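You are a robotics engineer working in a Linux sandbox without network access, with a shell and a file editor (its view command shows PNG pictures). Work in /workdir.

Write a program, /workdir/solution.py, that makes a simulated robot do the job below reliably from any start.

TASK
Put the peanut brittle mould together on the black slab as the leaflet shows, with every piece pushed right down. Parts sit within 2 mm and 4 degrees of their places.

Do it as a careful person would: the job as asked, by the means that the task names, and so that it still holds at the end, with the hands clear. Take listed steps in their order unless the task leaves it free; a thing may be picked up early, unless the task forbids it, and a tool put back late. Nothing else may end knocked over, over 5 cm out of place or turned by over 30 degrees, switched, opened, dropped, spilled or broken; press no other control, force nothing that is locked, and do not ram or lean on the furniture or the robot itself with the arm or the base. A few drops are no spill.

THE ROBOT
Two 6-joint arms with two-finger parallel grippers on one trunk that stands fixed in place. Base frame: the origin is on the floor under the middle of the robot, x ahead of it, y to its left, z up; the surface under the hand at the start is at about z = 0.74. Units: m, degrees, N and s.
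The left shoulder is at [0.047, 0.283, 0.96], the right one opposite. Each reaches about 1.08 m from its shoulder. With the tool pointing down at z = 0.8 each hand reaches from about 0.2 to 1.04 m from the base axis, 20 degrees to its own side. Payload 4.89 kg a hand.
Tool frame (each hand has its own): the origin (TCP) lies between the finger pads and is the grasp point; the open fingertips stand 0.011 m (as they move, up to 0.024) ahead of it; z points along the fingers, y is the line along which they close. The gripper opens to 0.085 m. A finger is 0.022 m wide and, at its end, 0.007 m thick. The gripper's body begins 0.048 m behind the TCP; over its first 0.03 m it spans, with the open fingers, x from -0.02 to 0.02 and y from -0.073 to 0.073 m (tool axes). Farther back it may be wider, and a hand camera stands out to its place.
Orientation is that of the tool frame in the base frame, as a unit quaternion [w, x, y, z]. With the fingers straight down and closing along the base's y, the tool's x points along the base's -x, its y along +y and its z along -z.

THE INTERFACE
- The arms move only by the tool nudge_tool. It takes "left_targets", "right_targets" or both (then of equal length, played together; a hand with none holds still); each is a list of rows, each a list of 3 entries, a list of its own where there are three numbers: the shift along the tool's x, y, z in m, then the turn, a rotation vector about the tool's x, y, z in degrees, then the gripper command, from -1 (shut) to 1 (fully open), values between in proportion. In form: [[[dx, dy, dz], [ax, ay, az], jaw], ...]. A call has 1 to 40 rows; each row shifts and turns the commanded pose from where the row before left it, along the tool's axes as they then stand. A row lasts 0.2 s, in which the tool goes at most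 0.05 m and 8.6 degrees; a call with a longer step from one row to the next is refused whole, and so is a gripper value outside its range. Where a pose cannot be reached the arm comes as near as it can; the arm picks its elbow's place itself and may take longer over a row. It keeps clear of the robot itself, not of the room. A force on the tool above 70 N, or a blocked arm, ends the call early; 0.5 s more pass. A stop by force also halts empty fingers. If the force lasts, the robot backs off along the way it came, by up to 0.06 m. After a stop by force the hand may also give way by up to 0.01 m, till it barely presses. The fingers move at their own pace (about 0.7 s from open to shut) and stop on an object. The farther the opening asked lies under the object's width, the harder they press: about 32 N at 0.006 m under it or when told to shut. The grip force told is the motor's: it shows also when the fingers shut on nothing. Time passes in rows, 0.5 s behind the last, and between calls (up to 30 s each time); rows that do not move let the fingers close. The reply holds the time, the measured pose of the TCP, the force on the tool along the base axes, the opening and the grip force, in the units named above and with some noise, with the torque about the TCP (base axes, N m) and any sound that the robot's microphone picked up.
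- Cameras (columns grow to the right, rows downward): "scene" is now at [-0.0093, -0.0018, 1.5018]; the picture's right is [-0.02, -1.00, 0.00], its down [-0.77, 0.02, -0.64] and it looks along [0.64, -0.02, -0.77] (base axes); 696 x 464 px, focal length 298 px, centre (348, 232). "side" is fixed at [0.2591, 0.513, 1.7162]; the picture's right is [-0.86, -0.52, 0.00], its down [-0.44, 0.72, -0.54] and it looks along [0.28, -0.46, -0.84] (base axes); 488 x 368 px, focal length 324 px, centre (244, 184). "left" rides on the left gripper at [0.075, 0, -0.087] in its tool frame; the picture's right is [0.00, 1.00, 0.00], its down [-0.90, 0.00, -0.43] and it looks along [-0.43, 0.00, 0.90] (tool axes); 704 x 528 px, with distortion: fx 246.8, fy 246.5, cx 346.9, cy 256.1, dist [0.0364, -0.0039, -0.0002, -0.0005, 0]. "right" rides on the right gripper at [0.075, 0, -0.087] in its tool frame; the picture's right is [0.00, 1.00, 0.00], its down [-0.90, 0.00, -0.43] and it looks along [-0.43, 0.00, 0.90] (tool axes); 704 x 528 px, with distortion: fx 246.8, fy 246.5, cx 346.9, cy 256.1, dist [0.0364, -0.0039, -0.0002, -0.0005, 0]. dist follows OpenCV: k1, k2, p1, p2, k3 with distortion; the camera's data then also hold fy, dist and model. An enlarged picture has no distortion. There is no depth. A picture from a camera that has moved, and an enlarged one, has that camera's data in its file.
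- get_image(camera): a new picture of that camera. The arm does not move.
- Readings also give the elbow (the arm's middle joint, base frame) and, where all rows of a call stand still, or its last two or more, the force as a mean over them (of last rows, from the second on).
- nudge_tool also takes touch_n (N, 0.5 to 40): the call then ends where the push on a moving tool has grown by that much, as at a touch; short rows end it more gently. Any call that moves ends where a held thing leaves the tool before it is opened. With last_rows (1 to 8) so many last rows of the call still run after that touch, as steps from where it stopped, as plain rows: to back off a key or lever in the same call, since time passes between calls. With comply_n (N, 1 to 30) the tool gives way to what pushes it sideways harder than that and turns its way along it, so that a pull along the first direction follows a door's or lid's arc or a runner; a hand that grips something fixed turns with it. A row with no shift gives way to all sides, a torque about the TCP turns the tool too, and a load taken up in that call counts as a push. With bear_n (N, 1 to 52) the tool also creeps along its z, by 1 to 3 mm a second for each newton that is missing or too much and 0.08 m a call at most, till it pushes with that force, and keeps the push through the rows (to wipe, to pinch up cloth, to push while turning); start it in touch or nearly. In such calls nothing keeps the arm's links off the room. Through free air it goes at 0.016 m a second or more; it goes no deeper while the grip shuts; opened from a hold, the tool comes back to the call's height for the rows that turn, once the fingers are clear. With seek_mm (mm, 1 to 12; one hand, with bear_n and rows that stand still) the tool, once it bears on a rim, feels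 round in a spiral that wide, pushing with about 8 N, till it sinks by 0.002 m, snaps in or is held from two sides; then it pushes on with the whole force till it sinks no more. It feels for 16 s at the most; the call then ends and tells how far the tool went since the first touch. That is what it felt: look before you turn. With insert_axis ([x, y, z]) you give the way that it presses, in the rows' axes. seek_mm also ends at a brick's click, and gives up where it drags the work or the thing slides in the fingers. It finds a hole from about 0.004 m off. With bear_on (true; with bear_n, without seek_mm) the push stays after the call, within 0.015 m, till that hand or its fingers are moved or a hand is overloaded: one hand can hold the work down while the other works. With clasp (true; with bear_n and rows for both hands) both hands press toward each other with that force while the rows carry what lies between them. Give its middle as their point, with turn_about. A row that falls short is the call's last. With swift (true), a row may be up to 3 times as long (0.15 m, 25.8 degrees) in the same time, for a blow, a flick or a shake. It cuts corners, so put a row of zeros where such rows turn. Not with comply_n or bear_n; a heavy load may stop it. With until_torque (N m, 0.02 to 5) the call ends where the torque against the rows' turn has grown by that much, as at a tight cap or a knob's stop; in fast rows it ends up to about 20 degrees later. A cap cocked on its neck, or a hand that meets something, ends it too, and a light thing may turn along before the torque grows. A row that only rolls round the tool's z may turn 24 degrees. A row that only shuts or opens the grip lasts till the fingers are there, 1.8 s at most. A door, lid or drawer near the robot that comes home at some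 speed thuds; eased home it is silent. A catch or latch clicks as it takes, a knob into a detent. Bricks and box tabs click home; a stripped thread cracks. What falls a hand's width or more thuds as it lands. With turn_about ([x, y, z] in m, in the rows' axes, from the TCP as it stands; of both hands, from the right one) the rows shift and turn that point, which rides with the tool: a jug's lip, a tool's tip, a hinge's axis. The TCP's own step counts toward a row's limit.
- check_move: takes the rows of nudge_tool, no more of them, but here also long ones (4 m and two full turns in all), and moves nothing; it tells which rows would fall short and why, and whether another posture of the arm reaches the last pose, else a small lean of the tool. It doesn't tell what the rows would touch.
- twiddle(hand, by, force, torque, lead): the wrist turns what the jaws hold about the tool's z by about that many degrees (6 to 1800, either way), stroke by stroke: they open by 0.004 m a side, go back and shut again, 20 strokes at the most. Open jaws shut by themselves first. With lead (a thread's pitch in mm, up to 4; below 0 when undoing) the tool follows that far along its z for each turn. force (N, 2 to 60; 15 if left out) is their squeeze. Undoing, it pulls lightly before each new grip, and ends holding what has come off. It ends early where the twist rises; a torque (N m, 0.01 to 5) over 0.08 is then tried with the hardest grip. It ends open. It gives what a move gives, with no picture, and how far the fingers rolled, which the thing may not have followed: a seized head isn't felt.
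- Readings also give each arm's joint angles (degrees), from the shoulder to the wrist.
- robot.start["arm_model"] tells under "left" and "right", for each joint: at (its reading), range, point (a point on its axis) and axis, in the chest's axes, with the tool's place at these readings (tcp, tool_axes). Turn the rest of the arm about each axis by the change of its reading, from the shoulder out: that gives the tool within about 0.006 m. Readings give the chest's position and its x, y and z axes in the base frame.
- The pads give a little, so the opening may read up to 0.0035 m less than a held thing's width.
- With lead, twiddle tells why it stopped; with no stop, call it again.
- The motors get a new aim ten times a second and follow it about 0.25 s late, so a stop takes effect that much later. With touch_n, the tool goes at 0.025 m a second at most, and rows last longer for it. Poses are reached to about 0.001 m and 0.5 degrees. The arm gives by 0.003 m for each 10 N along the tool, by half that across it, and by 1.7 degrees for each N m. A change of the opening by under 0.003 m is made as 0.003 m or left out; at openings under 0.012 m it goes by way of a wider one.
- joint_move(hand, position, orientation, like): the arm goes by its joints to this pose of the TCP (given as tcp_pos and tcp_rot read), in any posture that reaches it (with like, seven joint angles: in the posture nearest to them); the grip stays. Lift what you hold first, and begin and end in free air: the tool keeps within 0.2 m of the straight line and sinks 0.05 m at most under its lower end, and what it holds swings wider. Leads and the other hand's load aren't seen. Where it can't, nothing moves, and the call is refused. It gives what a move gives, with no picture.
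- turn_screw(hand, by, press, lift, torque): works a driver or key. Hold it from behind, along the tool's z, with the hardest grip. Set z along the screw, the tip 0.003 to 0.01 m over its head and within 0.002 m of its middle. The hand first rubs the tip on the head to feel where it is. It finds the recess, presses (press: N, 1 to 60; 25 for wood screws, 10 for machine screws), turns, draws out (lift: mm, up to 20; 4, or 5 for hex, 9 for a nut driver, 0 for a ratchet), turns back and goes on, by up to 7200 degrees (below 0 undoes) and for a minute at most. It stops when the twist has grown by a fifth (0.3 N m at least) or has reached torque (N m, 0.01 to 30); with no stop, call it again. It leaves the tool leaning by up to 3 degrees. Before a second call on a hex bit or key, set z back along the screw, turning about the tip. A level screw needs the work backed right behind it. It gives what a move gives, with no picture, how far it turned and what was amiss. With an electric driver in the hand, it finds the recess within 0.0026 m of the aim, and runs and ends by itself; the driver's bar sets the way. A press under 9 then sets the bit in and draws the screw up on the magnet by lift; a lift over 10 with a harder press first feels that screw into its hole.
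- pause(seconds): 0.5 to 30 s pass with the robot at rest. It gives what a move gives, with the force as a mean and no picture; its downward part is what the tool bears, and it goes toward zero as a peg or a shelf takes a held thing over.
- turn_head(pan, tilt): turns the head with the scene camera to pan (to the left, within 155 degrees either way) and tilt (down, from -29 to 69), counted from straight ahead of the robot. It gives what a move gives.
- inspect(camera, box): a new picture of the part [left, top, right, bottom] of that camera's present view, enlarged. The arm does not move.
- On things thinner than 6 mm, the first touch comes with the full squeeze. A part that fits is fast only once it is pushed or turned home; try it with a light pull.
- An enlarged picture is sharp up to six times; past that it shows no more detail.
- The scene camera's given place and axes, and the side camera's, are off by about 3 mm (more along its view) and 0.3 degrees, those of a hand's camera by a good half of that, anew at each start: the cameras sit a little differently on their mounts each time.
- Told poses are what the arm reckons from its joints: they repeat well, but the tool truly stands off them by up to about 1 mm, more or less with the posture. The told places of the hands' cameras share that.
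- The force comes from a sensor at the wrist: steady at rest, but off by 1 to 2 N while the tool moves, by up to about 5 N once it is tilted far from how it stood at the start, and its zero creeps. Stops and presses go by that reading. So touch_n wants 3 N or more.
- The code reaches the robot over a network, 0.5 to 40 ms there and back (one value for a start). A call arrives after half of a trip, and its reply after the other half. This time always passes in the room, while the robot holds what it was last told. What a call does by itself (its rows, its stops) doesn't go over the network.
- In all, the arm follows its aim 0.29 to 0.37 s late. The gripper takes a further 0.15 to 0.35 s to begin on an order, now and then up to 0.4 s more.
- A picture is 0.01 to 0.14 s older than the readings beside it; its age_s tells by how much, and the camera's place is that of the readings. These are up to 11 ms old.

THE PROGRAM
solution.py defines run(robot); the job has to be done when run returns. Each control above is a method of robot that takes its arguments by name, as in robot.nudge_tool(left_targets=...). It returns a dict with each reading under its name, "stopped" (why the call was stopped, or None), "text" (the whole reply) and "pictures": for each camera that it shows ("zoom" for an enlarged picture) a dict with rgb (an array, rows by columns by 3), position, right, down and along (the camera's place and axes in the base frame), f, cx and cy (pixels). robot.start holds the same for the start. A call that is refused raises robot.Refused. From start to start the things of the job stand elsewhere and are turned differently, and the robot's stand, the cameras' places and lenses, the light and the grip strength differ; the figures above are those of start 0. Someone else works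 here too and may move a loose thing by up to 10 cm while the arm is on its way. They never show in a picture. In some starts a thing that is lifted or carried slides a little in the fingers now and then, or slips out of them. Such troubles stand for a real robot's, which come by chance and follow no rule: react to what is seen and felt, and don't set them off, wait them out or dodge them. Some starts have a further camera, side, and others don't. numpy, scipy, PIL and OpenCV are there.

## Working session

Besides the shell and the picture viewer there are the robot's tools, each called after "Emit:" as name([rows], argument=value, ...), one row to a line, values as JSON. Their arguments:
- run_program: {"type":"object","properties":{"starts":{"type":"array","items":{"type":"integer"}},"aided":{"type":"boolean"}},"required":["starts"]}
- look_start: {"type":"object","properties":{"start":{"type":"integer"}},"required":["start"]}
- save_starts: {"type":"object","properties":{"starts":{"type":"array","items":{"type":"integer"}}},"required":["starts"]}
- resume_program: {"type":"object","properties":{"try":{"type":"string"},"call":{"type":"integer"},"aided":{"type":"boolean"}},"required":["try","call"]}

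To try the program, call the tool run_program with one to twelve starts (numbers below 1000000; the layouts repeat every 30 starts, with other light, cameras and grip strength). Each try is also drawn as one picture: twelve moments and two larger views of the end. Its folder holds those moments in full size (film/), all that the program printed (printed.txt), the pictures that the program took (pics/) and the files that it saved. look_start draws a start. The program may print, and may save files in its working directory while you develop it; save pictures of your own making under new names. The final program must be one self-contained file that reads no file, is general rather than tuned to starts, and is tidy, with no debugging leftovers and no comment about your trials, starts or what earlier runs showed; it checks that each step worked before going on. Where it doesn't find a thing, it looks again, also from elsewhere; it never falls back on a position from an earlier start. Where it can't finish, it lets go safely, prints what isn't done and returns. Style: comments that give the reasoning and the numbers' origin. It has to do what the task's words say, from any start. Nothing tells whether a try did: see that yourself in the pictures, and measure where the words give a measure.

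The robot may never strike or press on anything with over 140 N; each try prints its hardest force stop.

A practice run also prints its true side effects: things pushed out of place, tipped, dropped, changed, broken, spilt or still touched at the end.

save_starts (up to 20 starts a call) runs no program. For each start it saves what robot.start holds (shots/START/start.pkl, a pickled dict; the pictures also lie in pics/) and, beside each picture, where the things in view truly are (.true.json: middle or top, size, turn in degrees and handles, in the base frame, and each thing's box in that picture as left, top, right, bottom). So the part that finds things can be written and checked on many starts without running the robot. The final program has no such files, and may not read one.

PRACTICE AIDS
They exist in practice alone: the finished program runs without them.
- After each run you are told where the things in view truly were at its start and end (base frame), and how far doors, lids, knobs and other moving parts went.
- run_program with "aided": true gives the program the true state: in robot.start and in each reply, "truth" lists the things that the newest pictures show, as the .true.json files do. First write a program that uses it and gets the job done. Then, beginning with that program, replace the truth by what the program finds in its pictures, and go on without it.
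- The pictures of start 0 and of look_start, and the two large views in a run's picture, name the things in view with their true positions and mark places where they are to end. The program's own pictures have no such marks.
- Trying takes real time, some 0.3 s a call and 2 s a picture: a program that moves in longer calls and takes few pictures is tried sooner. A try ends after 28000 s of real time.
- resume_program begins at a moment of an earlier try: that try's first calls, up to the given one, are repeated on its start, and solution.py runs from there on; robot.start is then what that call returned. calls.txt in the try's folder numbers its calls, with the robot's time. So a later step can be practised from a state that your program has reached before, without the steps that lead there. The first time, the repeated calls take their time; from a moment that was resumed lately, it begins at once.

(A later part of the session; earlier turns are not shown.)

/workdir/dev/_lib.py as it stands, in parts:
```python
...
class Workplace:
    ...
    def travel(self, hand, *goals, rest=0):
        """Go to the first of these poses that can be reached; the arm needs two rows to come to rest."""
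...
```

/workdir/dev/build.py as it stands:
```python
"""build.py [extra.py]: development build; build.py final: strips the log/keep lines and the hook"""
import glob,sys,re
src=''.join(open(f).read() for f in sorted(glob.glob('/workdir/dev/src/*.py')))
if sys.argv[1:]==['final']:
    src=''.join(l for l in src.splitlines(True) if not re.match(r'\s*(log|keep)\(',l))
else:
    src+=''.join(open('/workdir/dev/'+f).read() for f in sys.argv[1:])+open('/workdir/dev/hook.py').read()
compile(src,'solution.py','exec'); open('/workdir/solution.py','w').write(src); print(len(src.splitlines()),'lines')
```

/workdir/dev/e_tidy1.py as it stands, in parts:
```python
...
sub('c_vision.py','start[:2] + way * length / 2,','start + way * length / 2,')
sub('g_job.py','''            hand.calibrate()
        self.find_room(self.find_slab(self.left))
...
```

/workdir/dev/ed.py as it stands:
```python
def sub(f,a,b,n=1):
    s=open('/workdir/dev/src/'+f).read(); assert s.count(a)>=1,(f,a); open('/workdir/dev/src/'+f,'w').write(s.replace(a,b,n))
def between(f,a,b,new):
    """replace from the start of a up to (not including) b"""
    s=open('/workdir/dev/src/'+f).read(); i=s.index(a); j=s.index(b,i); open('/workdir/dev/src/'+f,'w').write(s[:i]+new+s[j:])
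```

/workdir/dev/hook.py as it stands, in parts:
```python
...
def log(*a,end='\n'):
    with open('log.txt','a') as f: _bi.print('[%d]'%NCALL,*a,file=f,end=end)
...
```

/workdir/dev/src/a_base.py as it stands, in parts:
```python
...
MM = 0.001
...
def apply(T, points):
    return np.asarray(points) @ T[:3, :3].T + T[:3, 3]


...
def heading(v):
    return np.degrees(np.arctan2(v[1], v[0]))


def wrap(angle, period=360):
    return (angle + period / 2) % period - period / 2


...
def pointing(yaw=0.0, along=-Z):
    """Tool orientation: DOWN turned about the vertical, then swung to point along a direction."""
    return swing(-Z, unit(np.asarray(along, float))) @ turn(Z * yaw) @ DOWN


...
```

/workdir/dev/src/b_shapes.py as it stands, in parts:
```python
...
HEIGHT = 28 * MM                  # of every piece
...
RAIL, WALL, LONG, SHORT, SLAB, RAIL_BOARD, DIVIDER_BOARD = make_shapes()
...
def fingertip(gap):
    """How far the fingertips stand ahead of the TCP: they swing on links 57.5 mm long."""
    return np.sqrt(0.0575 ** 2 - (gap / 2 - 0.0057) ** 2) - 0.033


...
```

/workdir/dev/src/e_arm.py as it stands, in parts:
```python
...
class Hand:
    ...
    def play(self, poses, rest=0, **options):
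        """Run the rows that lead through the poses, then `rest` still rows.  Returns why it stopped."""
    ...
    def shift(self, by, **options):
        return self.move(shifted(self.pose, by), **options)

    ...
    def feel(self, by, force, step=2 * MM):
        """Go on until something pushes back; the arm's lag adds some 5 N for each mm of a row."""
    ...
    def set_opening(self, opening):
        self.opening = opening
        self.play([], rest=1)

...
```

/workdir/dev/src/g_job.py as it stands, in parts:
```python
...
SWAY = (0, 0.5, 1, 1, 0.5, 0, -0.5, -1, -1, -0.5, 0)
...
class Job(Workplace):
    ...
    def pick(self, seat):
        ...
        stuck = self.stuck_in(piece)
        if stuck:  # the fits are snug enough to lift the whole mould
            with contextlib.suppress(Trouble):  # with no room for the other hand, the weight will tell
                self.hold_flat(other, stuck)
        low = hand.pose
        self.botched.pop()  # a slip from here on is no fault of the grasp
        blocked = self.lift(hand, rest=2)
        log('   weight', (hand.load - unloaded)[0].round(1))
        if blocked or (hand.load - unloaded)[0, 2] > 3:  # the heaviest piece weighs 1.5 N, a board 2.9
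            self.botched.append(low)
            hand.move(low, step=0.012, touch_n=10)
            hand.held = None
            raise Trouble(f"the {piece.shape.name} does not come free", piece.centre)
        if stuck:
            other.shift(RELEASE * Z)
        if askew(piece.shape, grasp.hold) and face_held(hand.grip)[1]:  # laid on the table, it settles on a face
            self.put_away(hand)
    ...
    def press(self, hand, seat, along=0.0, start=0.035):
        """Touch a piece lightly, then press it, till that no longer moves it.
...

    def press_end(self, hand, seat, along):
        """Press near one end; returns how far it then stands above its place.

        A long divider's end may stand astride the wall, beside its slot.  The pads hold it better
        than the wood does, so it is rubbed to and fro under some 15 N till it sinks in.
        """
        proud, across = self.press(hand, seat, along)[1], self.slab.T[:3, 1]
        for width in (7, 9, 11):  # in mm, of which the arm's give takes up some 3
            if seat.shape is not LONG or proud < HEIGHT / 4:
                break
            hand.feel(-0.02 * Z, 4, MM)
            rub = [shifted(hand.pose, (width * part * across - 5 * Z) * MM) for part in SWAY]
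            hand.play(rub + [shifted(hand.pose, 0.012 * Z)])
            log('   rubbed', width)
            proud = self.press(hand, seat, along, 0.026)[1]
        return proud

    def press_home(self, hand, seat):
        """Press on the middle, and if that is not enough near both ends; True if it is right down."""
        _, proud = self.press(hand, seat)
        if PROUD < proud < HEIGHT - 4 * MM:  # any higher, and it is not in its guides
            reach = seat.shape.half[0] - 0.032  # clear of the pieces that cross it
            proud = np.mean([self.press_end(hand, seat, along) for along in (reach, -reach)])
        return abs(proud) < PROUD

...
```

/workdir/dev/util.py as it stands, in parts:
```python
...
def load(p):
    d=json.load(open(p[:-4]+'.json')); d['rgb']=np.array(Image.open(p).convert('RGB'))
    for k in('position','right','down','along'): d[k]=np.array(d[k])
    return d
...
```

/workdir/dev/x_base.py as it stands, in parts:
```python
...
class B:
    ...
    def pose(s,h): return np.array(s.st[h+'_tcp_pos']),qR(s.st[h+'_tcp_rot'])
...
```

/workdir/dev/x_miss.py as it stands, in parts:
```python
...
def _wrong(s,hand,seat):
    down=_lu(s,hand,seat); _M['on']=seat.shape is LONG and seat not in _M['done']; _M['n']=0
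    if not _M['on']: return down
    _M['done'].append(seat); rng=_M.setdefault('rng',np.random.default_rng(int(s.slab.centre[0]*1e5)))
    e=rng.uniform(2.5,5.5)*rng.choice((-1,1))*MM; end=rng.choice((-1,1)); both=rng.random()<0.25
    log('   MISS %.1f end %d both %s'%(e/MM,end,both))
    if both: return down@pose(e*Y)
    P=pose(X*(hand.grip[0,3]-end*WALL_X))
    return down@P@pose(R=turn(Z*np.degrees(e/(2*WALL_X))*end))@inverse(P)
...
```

```bash
cd /workdir/dev; python3 - <<'E'
from ed import sub,between
between('g_job.py','    def press_end(','    def press_home(','''    def steer(self, hand, seat, along, proud, width):
        """Grip a long divider's end that stands astride the wall, and sway it into its slot."""
        place = self.slab.T @ seat.T
        over = apply(place, (along, 0, HEIGHT / 2 + proud + fingertip(0) + 0.02))
        yaw = wrap(heading(place[:3, 0]), 180)
        hand.opening = 0.03  # it was felt by fingertips 22 mm wide
        self.travel(hand, *(pose(over, pointing(yaw + more)) for more in (0, 180)), rest=3)
        if not hand.feel(-0.032 * Z, 4):
            hand.set_opening(0)  # that brings it over the slot, but for the arm's error and give
            hand.play([hand.pose @ pose(np.array([0, width * part, 5]) * MM) for part in SWAY], rest=2)  # some 15 N
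            log('   steered', width, hand.gap, round((over[2] - 0.032 - hand.pose[2, 3]) / MM, 1), hand.load[0].round(1))
            hand.set_opening(0.016)
        hand.shift(0.035 * Z)

    def press_end(self, hand, seat, along):
        """Press near one end; returns how far it then stands above its place."""
        _, proud = self.press(hand, seat, along)
        for width in (3, 5):
            if seat.shape is LONG and proud > HEIGHT / 4:  # beside its slot it is half its height too high
                self.steer(hand, seat, 0.9 * along, proud, width)
                _, proud = self.press(hand, seat, along)
        return proud

''')
sub('g_job.py','''if blocked or (hand.load - unloaded)[0, 2] > 3:  # the heaviest piece weighs 1.5 N, a board 2.9''','''if blocked or np.linalg.norm((hand.load - unloaded)[0]) > 3:  # the heaviest piece weighs 1.5 N, a board 2.9''')
E
sed -i 's/both=rng.random()<0.25/both=rng.random()<0.1/; s/rng.uniform(2.5,5.5)/rng.uniform(2.5,6.5)/' x_miss.py
cd ..; awk 'length>116 && !/^ *log\(/' dev/src/g_job.py; python3 dev/build.py x_miss.py
```

```text
2188 lines
```

Emit:
run_program(starts=[300,303,305,306,310,313,312,319], aided=true)

```text
start 300: the program ran to its end; ended at 853 s after 370 calls; force stops 0; side effects: none; picture: runs/073_start300/film.png
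truly, at the start (base frame, m): stone slab middle [0.603, 0.045, 0.759], turned -88.0 degrees; grooved rail middle [0.663, 0.458, 0.76], turned -18.0 degrees; grooved rail middle [0.651, 0.349, 0.764], turned 179.0 degrees; long divider middle [0.649, 0.301, 0.764], turned -1.0 degrees; long divider middle [0.648, 0.257, 0.764], turned -1.0 degrees; end wall middle [0.637, -0.372, 0.764], turned -8.0 degrees; end wall middle [0.588, -0.479, 0.759], turned 44.0 degrees; short divider middle [0.664, -0.177, 0.764], turned -8.0 degrees; short divider middle [0.659, -0.216, 0.764], turned -8.0 degrees; short divider middle [0.653, -0.255, 0.764], turned -8.0 degrees; short divider middle [0.648, -0.293, 0.764], turned -8.0 degrees; short divider middle [0.642, -0.332, 0.764], turned -8.0 degrees; divider board middle [0.647, -0.296, 0.75], turned -98.0 degrees; rail board middle [0.65, 0.331, 0.75], turned -91.0 degrees; leaflet middle [0.918, 0.047, 0.873], turned -89.0 degrees
truly, at the end (base frame, m): stone slab middle [0.604, 0.045, 0.759], turned -88.0 degrees; grooved rail middle [0.532, 0.042, 0.772], turned 92.0 degrees; grooved rail middle [0.677, 0.047, 0.772], turned -88.0 degrees; long divider middle [0.583, 0.044, 0.772], turned -88.0 degrees; long divider middle [0.626, 0.045, 0.772], turned -88.0 degrees; end wall middle [0.6, 0.152, 0.772], turned 2.0 degrees; end wall middle [0.61, -0.063, 0.772], turned 2.0 degrees; short divider middle [0.664, -0.177, 0.764], turned -8.0 degrees; short divider middle [0.659, -0.216, 0.764], turned -8.0 degrees; short divider middle [0.653, -0.255, 0.764], turned -8.0 degrees; short divider middle [0.648, -0.293, 0.764], turned -8.0 degrees; short divider middle [0.642, -0.332, 0.764], turned -8.0 degrees; napkin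 middle [0.406, -0.679, 0.755], its own corners [[0.432, -0.654, 0.74], [0.476, -0.714, 0.759], [0.418, -0.81, 0.741], [0.295, -0.589, 0.741]], 38% lying open; rail board middle [0.65, 0.332, 0.75], turned -92.0 degrees; divider board middle [0.647, -0.296, 0.75], turned -98.0 degrees

start 303: the program ran to its end; ended at 1754 s after 697 calls; force stops 0; side effects: none; picture: runs/073_start303/film.png
truly, at the start (base frame, m): stone slab middle [0.744, 0.13, 0.759], turned -85.0 degrees; grooved rail middle [0.665, 0.538, 0.761], turned -25.0 degrees; grooved rail middle [0.744, 0.432, 0.764], turned -178.0 degrees; long divider middle [0.746, 0.384, 0.764], turned 2.0 degrees; long divider middle [0.747, 0.34, 0.764], turned 2.0 degrees; end wall middle [0.749, -0.354, 0.762], turned -100.0 degrees; end wall middle [0.665, -0.387, 0.754], turned 135.0 degrees; short divider middle [0.725, -0.075, 0.764], turned 0.0 degrees; short divider middle [0.725, -0.114, 0.764], turned 0.0 degrees; short divider middle [0.725, -0.153, 0.764], turned 0.0 degrees; short divider middle [0.725, -0.192, 0.764], turned 0.0 degrees; short divider middle [0.725, -0.231, 0.764], turned 0.0 degrees; rail board middle [0.745, 0.414, 0.75], turned -88.0 degrees; divider board middle [0.725, -0.195, 0.75], turned -90.0 degrees
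truly, at the end (base frame, m): stone slab middle [0.745, 0.131, 0.759], turned -85.0 degrees; grooved rail middle [0.672, 0.124, 0.772], turned 95.0 degrees; grooved rail middle [0.818, 0.138, 0.772], turned -85.0 degrees; long divider middle [0.766, 0.133, 0.772], turned -85.0 degrees; long divider middle [0.723, 0.136, 0.786], turned -85.0 degrees; end wall middle [0.735, 0.238, 0.772], turned -175.0 degrees; end wall middle [0.755, 0.023, 0.772], turned -175.0 degrees; short divider middle [0.725, -0.075, 0.764], turned 0.0 degrees; short divider middle [0.725, -0.114, 0.764], turned 0.0 degrees; short divider middle [0.725, -0.153, 0.764], turned 0.0 degrees; short divider middle [0.725, -0.192, 0.764], turned 0.0 degrees; short divider middle [0.725, -0.231, 0.764], turned 0.0 degrees; napkin middle [0.506, -0.579, 0.755], its own corners [[0.532, -0.554, 0.74], [0.576, -0.614, 0.759], [0.518, -0.71, 0.741], [0.395, -0.489, 0.741]], 38% lying open

start 305: the program ran to its end; ended at 871 s after 364 calls; force stops 0; side effects: none; picture: runs/073_start305/film.png
truly, at the start (base frame, m): stone slab middle [0.639, -0.012, 0.759], turned -95.0 degrees; grooved rail middle [0.575, 0.373, 0.764], turned 169.0 degrees; grooved rail middle [0.653, 0.299, 0.764], turned 175.0 degrees; long divider middle [0.649, 0.251, 0.764], turned -5.0 degrees; long divider middle [0.645, 0.207, 0.764], turned -5.0 degrees; end wall middle [0.637, -0.417, 0.764], turned 1.0 degrees; end wall middle [0.583, -0.509, 0.76], turned 37.0 degrees; short divider middle [0.635, -0.22, 0.764], turned 1.0 degrees; short divider middle [0.635, -0.259, 0.764], turned 1.0 degrees; short divider middle [0.636, -0.298, 0.764], turned 1.0 degrees; short divider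 middle [0.636, -0.337, 0.764], turned 1.0 degrees; short divider middle [0.636, -0.376, 0.764], turned 1.0 degrees; divider board middle [0.636, -0.34, 0.75], turned -89.0 degrees; rail board middle [0.651, 0.281, 0.75], turned -95.0 degrees
truly, at the end (base frame, m): stone slab middle [0.64, -0.012, 0.759], turned -94.0 degrees; grooved rail middle [0.713, -0.019, 0.772], turned -94.0 degrees; grooved rail middle [0.568, -0.007, 0.772], turned 86.0 degrees; long divider middle [0.62, -0.011, 0.772], turned 85.0 degrees; long divider middle [0.661, -0.014, 0.772], turned 86.0 degrees; end wall middle [0.649, 0.095, 0.772], turned -5.0 degrees; end wall middle [0.632, -0.12, 0.772], turned -5.0 degrees; short divider middle [0.635, -0.22, 0.764], turned 1.0 degrees; short divider middle [0.635, -0.259, 0.764], turned 1.0 degrees; short divider middle [0.636, -0.298, 0.764], turned 1.0 degrees; short divider middle [0.636, -0.337, 0.764], turned 1.0 degrees; short divider middle [0.636, -0.376, 0.764], turned 1.0 degrees; napkin middle [0.407, -0.729, 0.755], its own corners [[0.432, -0.704, 0.74], [0.476, -0.764, 0.759], [0.419, -0.86, 0.741], [0.295, -0.639, 0.741]], 38% lying open; rail board middle [0.651, 0.282, 0.75], turned -95.0 degrees; divider board middle [0.636, -0.34, 0.75], turned -89.0 degrees

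start 306: the program ran to its end; ended at 831 s after 363 calls; force stops 0; side effects: none; picture: runs/073_start306/film.png
truly, at the start (base frame, m): stone slab middle [0.603, 0.078, 0.759], turned -86.0 degrees; grooved rail middle [0.566, 0.527, 0.754], turned -179.0 degrees; grooved rail middle [0.586, 0.403, 0.764], turned -176.0 degrees; long divider middle [0.59, 0.356, 0.764], turned 4.0 degrees; long divider middle [0.593, 0.312, 0.764], turned 4.0 degrees; end wall middle [0.573, -0.444, 0.754], turned 43.0 degrees; end wall middle [0.49, -0.346, 0.764], turned -168.0 degrees; short divider middle [0.573, -0.124, 0.764], turned 0.0 degrees; short divider middle [0.573, -0.163, 0.764], turned 0.0 degrees; short divider middle [0.574, -0.202, 0.764], turned 0.0 degrees; short divider middle [0.574, -0.241, 0.764], turned 0.0 degrees; short divider middle [0.574, -0.28, 0.764], turned 0.0 degrees; divider board middle [0.574, -0.244, 0.75], turned -90.0 degrees; rail board middle [0.587, 0.386, 0.75], turned -86.0 degrees; leaflet middle [0.86, 0.098, 0.873], turned -91.0 degrees
truly, at the end (base frame, m): stone slab middle [0.604, 0.079, 0.759], turned -86.0 degrees; grooved rail middle [0.531, 0.073, 0.772], turned 94.0 degrees; grooved rail middle [0.677, 0.084, 0.772], turned -86.0 degrees; long divider middle [0.584, 0.077, 0.772], turned -86.0 degrees; long divider middle [0.625, 0.08, 0.772], turned -86.0 degrees; end wall middle [0.612, -0.029, 0.772], turned 4.0 degrees; end wall middle [0.597, 0.186, 0.772], turned -176.0 degrees; short divider middle [0.573, -0.124, 0.764], turned 0.0 degrees; short divider middle [0.573, -0.163, 0.764], turned 0.0 degrees; short divider middle [0.574, -0.202, 0.764], turned 0.0 degrees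; short divider middle [0.574, -0.241, 0.764], turned 0.0 degrees; short divider middle [0.574, -0.28, 0.764], turned 0.0 degrees; rail board middle [0.588, 0.385, 0.75], turned -85.0 degrees; napkin middle [0.357, -0.629, 0.755], its own corners [[0.382, -0.604, 0.74], [0.426, -0.664, 0.759], [0.369, -0.76, 0.741], [0.245, -0.539, 0.741]], 38% lying open; divider board middle [0.574, -0.244, 0.75], turned -90.0 degrees

start 310: the program ran to its end; ended at 860 s after 367 calls; force stops 0; side effects: none; picture: runs/073_start310/film.png
truly, at the start (base frame, m): stone slab middle [0.597, 0.093, 0.759], turned -87.0 degrees; grooved rail middle [0.659, 0.51, 0.762], turned -15.0 degrees; grooved rail middle [0.596, 0.404, 0.764], turned -174.0 degrees; long divider middle [0.602, 0.357, 0.764], turned 6.0 degrees; long divider middle [0.607, 0.313, 0.764], turned 6.0 degrees; end wall middle [0.63, -0.447, 0.754], turned 159.0 degrees; end wall middle [0.573, -0.346, 0.764], turned 0.0 degrees; short divider middle [0.573, -0.107, 0.764], turned 0.0 degrees; short divider middle [0.573, -0.146, 0.764], turned 0.0 degrees; short divider middle [0.573, -0.185, 0.764], turned 0.0 degrees; short divider middle [0.573, -0.224, 0.764], turned 0.0 degrees; short divider middle [0.573, -0.263, 0.764], turned 0.0 degrees; rail board middle [0.598, 0.386, 0.75], turned -84.0 degrees; divider board middle [0.573, -0.227, 0.75], turned -90.0 degrees; leaflet middle [0.87, 0.08, 0.873], turned -90.0 degrees
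truly, at the end (base frame, m): stone slab middle [0.598, 0.093, 0.759], turned -87.0 degrees; grooved rail middle [0.525, 0.09, 0.772], turned 93.0 degrees; grooved rail middle [0.671, 0.097, 0.772], turned -88.0 degrees; long divider middle [0.577, 0.092, 0.772], turned -88.0 degrees; long divider middle [0.619, 0.094, 0.772], turned -87.0 degrees; end wall middle [0.602, -0.015, 0.772], turned -177.0 degrees; end wall middle [0.593, 0.201, 0.772], turned 3.0 degrees; short divider middle [0.573, -0.107, 0.764], turned 0.0 degrees; short divider middle [0.573, -0.146, 0.764], turned 0.0 degrees; short divider middle [0.573, -0.185, 0.764], turned 0.0 degrees; short divider middle [0.573, -0.224, 0.764], turned 0.0 degrees; short divider middle [0.573, -0.263, 0.764], turned 0.0 degrees; rail board middle [0.598, 0.386, 0.75], turned -84.0 degrees; napkin middle [0.356, -0.629, 0.755], its own corners [[0.382, -0.604, 0.74], [0.426, -0.664, 0.759], [0.368, -0.76, 0.741], [0.245, -0.539, 0.741]], 38% lying open; divider board middle [0.573, -0.227, 0.75], turned -90.0 degrees

start 313: the program ran to its end; ended at 756 s after 329 calls; force stops 0; side effects: none; picture: runs/073_start313/film.png
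truly, at the start (base frame, m): stone slab middle [0.579, 0.024, 0.759], turned -95.0 degrees; grooved rail middle [0.637, 0.485, 0.754], turned -172.0 degrees; grooved rail middle [0.588, 0.338, 0.764], turned 178.0 degrees; long divider middle [0.586, 0.29, 0.764], turned -2.0 degrees; long divider middle [0.584, 0.246, 0.764], turned -2.0 degrees; end wall middle [0.515, -0.48, 0.754], turned -151.0 degrees; end wall middle [0.679, -0.448, 0.754], turned -128.0 degrees; short divider middle [0.594, -0.171, 0.764], turned 0.0 degrees; short divider middle [0.594, -0.21, 0.764], turned 0.0 degrees; short divider middle [0.594, -0.249, 0.764], turned 0.0 degrees; short divider middle [0.594, -0.288, 0.764], turned 0.0 degrees; short divider middle [0.594, -0.327, 0.764], turned 0.0 degrees; divider board middle [0.594, -0.291, 0.75], turned -90.0 degrees; rail board middle [0.587, 0.32, 0.75], turned -92.0 degrees; leaflet middle [0.858, 0.062, 0.873], turned -90.0 degrees
truly, at the end (base frame, m): stone slab middle [0.58, 0.024, 0.759], turned -95.0 degrees; grooved rail middle [0.507, 0.031, 0.772], turned 85.0 degrees; grooved rail middle [0.653, 0.018, 0.772], turned -95.0 degrees; long divider middle [0.559, 0.026, 0.772], turned 85.0 degrees; long divider middle [0.6, 0.022, 0.772], turned 85.0 degrees; end wall middle [0.571, -0.083, 0.772], turned 175.0 degrees; end wall middle [0.589, 0.132, 0.772], turned 175.0 degrees; short divider middle [0.594, -0.171, 0.764], turned 0.0 degrees; short divider middle [0.594, -0.21, 0.764], turned 0.0 degrees; short divider middle [0.594, -0.249, 0.764], turned 0.0 degrees; short divider middle [0.594, -0.288, 0.764], turned 0.0 degrees; short divider middle [0.594, -0.327, 0.764], turned 0.0 degrees; rail board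 middle [0.587, 0.321, 0.75], turned -92.0 degrees; napkin middle [0.357, -0.679, 0.755], its own corners [[0.382, -0.654, 0.74], [0.426, -0.714, 0.759], [0.369, -0.81, 0.741], [0.245, -0.589, 0.741]], 38% lying open; divider board middle [0.594, -0.291, 0.75], turned -90.0 degrees

start 312: the program ran to its end; ended at 987 s after 409 calls; force stops 1, the hardest at 70 N; side effects: none; picture: runs/073_start312/film.png
truly, at the start (base frame, m): stone slab middle [0.639, 0.132, 0.759], turned -85.0 degrees; grooved rail middle [0.651, 0.584, 0.76], turned 45.0 degrees; grooved rail middle [0.65, 0.438, 0.764], turned 175.0 degrees; long divider middle [0.646, 0.39, 0.764], turned -5.0 degrees; long divider middle [0.642, 0.346, 0.764], turned -5.0 degrees; end wall middle [0.529, -0.266, 0.754], turned 90.0 degrees; end wall middle [0.62, -0.382, 0.76], turned -77.0 degrees; short divider middle [0.625, -0.075, 0.764], turned 0.0 degrees; short divider middle [0.625, -0.114, 0.764], turned 0.0 degrees; short divider middle [0.625, -0.153, 0.764], turned 0.0 degrees; short divider middle [0.625, -0.192, 0.764], turned 0.0 degrees; short divider middle [0.625, -0.231, 0.764], turned 0.0 degrees; divider board middle [0.625, -0.195, 0.75], turned -90.0 degrees; rail board middle [0.648, 0.42, 0.75], turned -95.0 degrees; leaflet middle [0.92, 0.13, 0.873], turned -90.0 degrees
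truly, at the end (base frame, m): stone slab middle [0.64, 0.132, 0.759], turned -85.0 degrees; grooved rail middle [0.568, 0.126, 0.772], turned 95.0 degrees; grooved rail middle [0.713, 0.138, 0.772], turned -85.0 degrees; long divider middle [0.62, 0.131, 0.772], turned -85.0 degrees; long divider middle [0.662, 0.134, 0.772], turned -85.0 degrees; end wall middle [0.632, 0.24, 0.772], turned 5.0 degrees; end wall middle [0.65, 0.024, 0.772], turned 5.0 degrees; short divider middle [0.625, -0.075, 0.764], turned 0.0 degrees; short divider middle [0.625, -0.114, 0.764], turned 0.0 degrees; short divider middle [0.625, -0.153, 0.764], turned 0.0 degrees; short divider middle [0.625, -0.192, 0.764], turned 0.0 degrees; short divider middle [0.625, -0.231, 0.764], turned 0.0 degrees; napkin middle [0.406, -0.579, 0.755], its own corners [[0.432, -0.554, 0.74], [0.476, -0.614, 0.759], [0.418, -0.71, 0.741], [0.295, -0.489, 0.741]], 38% lying open; rail board middle [0.648, 0.42, 0.75], turned -95.0 degrees; divider board middle [0.625, -0.195, 0.75], turned -90.0 degrees

start 319: the program ran to its end; ended at 910 s after 397 calls; force stops 0; side effects: none; picture: runs/073_start319/film.png
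truly, at the start (base frame, m): stone slab middle [0.647, 0.041, 0.759], turned -97.0 degrees; grooved rail middle [0.693, 0.455, 0.761], turned -24.0 degrees; grooved rail middle [0.682, 0.348, 0.764], turned -179.0 degrees; long divider middle [0.683, 0.3, 0.764], turned 1.0 degrees; long divider middle [0.683, 0.256, 0.764], turned 1.0 degrees; end wall middle [0.671, -0.366, 0.764], turned 0.0 degrees; end wall middle [0.721, -0.451, 0.754], turned -174.0 degrees; short divider middle [0.671, -0.169, 0.764], turned 0.0 degrees; short divider middle [0.671, -0.208, 0.764], turned 0.0 degrees; short divider middle [0.671, -0.247, 0.764], turned 0.0 degrees; short divider middle [0.671, -0.286, 0.764], turned 0.0 degrees; short divider middle [0.671, -0.325, 0.764], turned 0.0 degrees; divider board middle [0.671, -0.289, 0.75], turned -90.0 degrees; rail board middle [0.682, 0.33, 0.75], turned -89.0 degrees
truly, at the end (base frame, m): stone slab middle [0.648, 0.041, 0.759], turned -97.0 degrees; grooved rail middle [0.575, 0.05, 0.772], turned 83.0 degrees; grooved rail middle [0.72, 0.032, 0.772], turned -97.0 degrees; long divider middle [0.627, 0.044, 0.772], turned 83.0 degrees; long divider middle [0.669, 0.038, 0.772], turned -97.0 degrees; end wall middle [0.662, 0.148, 0.772], turned -7.0 degrees; end wall middle [0.634, -0.066, 0.772], turned 173.0 degrees; short divider middle [0.671, -0.169, 0.764], turned 0.0 degrees; short divider middle [0.671, -0.208, 0.764], turned 0.0 degrees; short divider middle [0.671, -0.247, 0.764], turned 0.0 degrees; short divider middle [0.671, -0.286, 0.764], turned 0.0 degrees; short divider middle [0.671, -0.325, 0.764], turned 0.0 degrees; napkin middle [0.457, -0.679, 0.755], its own corners [[0.482, -0.654,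 0.74], [0.526, -0.714, 0.759], [0.469, -0.81, 0.741], [0.345, -0.589, 0.741]], 38% lying open; rail board middle [0.682, 0.33, 0.75], turned -90.0 degrees; divider board middle [0.671, -0.289, 0.75], turned -90.0 degrees
```

```bash
cd /workdir; cp dev/final_070.py solution.py; for s in 300 305 306 310 313 312 319; do echo == $s; sed -n '/MISS/,$p' runs/073_start$s/log.txt | grep -E "MISS|steered|TROUB|STOP" | cut -c1-100; done; echo == 303;  sed -n '/MISS/,$p' runs/073_start303/log.txt | grep -E "MISS|steered|TROUB|pushed to|STOP|pressed|TRUE|weight|hold |enter|landed|come along|found|mould" | grep -v choose | awk '/pressed/{printf "%s/%s ",$4,$5;next}{print ""; print substr($0,1,160)}' | grep -v '^$' > /tmp/l303; wc -l /tmp/l303; head -32 /tmp/l303; echo ...; tail -22 /tmp/l303
```

```text
== 300
[244]    MISS 4.3 end -1 both False
[281]    steered 3 0.0028 2.5 [ 0.   2.3 -5.1]
[307]    MISS -5.4 end -1 both False
[344]    steered 3 0.0028 5.7 [-0.  -0.5 -0.2]
== 305
[236]    MISS -3.4 end 1 both False
[273]    steered 3 0.0033 2.3 [-0.5 -0.8 -7.2]
[299]    MISS 3.4 end -1 both False
[346]    steered 3 0.0026 3.8 [-0.6  1.  -0.5]
== 306
[216]    MISS 6.4 end -1 both True
[259] TROUBLE the long divider is not right down
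[330]    MISS -5.8 end -1 both False
== 310
[218]    MISS 5.7 end 1 both False
[265]    steered 3 0.0031 -0.1 [  0.8   0.4 -11.3]
[281]    steered 5 0.0031 4.4 [ 1.9 -3.2 -2.9]
[302]    MISS 5.1 end 1 both False
[349]    steered 3 0.0031 4.4 [ 0.7  0.9 -1.8]
== 313
[234]    MISS 4.9 end -1 both False
[281]    steered 3 0.0027 4.3 [-0.8  3.6 -0.4]
[299]    MISS -5.1 end -1 both False
== 312
[277]    MISS -6.3 end 1 both False
[326]       STOP t 784.8 stopped in row 14 (left hand): the force on the tool passed its limit at 70
[331]    steered 3 0.0 1.5 [ 0.1  1.8 -8.8]
[349]    MISS -5.3 end -1 both False
[387]    steered 3 0.0027 4.4 [-0.8 -0.9 -0.7]
== 319
[230]    MISS 5.1 end -1 both True
[274] TROUBLE the long divider is not right down
[338]    MISS 6.3 end 1 both False
[375]    steered 3 0.0032 5.0 [ 0.7 -0.5 -1. ]
== 303
81 /tmp/l303
[278]    MISS 4.8 end -1 both True
[281]    landed [  6.    7.5 -30.5] [-0.41  0.2  -0.11] true [28, 56] 
[285]    enter [0.6 0.1 1.8] [-0.4  0.1 -0.8] 0.1 true [26, 54] 
[289]    pushed to 10.8 true [13, 42] 
13.6/13.6 13.7/2.9 3.2/2.9 3.4/2.9 3.3/3.2 3.5/3.0 3.5/3.1 3.7/2.9 3.5/3.0 
[324] TROUBLE the long divider is not right down
[335]    found long divider  [764.9 132.3 787.2] yaw   94.73 pitch  0.60 roll  81.24 11.4
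[335] mould [0.76 0.85] r(0.9 0.0|0.68) r(0.4 0.0|0.71) e(0.5 0.0|0.70) e(0.6 0.0|0.73)
[335]    TRUE [0.745, 0.13] r0(0 0 0 t0) r1(-1 -0 0 t0) e2(0 1 0 t0) e3(-1 -1 0 t0) l4(0 1 15 t84)
[343]    weight [-0.4 -0.2  1.4]
[346] TROUBLE the long divider is not where it was
[354] TROUBLE the table does not feel free where it looked so
[359] TROUBLE the table does not feel free where it looked so
[364] TROUBLE the table does not feel free where it looked so
[369] TROUBLE the table does not feel free where it looked so
[374] TROUBLE the table does not feel free where it looked so
[379] TROUBLE the table does not feel free where it looked so
[384] TROUBLE the table does not feel free where it looked so
[389] TROUBLE the table does not feel free where it looked so
[394] TROUBLE the table does not feel free where it looked so
[399] TROUBLE the table does not feel free where it looked so
[404] TROUBLE the table does not feel free where it looked so
[409] TROUBLE the table does not feel free where it looked so
[414] TROUBLE the table does not feel free where it looked so
[419] TROUBLE the table does not feel free where it looked so
[422]       STOP t 1064.8 stopped in row 20 (right hand): the held thing left the tool; the commanded pose is now the measured one
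[422] TROUBLE the long divider has slipped out of the fingers
[431]    found long divider  [546.2  38.8 741.5] yaw  108.59 pitch  0.39 roll  90.23 18.8
[440]    weight [ 0.3 -0.   0.9]
[445]    landed [  6.    7.2 -28.6] [-0.18 -0.07 -0.19] true [28, 56] 
[449]    enter [-0.1  0.1  1.5] [-0.  -0.1 -0.3] 0.4 true [26, 54] 
[454]    enter [-0.2  0.6  2. ] [ 0.  -0.2 -0.3] -0.2 true [26, 54] 
...
[580] TROUBLE the table does not feel free where it looked so
[585] TROUBLE the table does not feel free where it looked so
[590] TROUBLE the table does not feel free where it looked so
[595] TROUBLE the table does not feel free where it looked so
[600] TROUBLE the table does not feel free where it looked so
[605] TROUBLE the table does not feel free where it looked so
[606] TROUBLE the long divider has slipped out of the fingers
[615]    found long divider  [ 559.6 -169.7  752.7] yaw   95.46 pitch -0.08 roll  -4.39 7.3
[615]    found long divider  [642.6  65.1 760.7] yaw   95.17 pitch -0.46 roll -17.86 4.2
[615]    found long divider  [ 561.8 -170.9  767.7] yaw   95.50 pitch  0.14 roll  -4.53 3.8
[623]    weight [ 0.7 -0.8  0.6]
[625]    MISS -6.1 end 1 both False
[629]    landed [  6.7   6.9 -23.4] [ 0.16 -0.3  -0.26] true [21, 56] 
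[631]    pushed to 12.5 true [14, 42] 
13.0/13.0 12.9/13.1 13.0/13.1 13.1/13.0 13.3/12.9 13.0/13.0 
[657]    steered 3 0.0029 1.0 [-2.  -4.1 -9.3]
12.9/12.8 13.1/13.0 13.1/12.8 
[673]    steered 5 0.0029 0.8 [-1.8 -3.9 -8.4]
13.1/13.1 13.2/12.8 13.1/12.9 
[685] TROUBLE no way for the right arm to [0.72 0.22 0.85]
[696] mould [0.74 0.84] r(0.9 0.0|0.67) r(0.5 0.0|0.72) e(0.8 0.0|0.67) e(0.8 0.0|0.75) l(0.6 0.0|0.55) l(1.7 0.0|0.33)
[696]    TRUE [0.745, 0.131] r0(0 0 0 t0) r1(-0 -0 0 t0) e2(1 1 0 t1) e3(-0 -1 0 t0) l4(0 0 0 t1) l5(-7 -0 14 t180)
```

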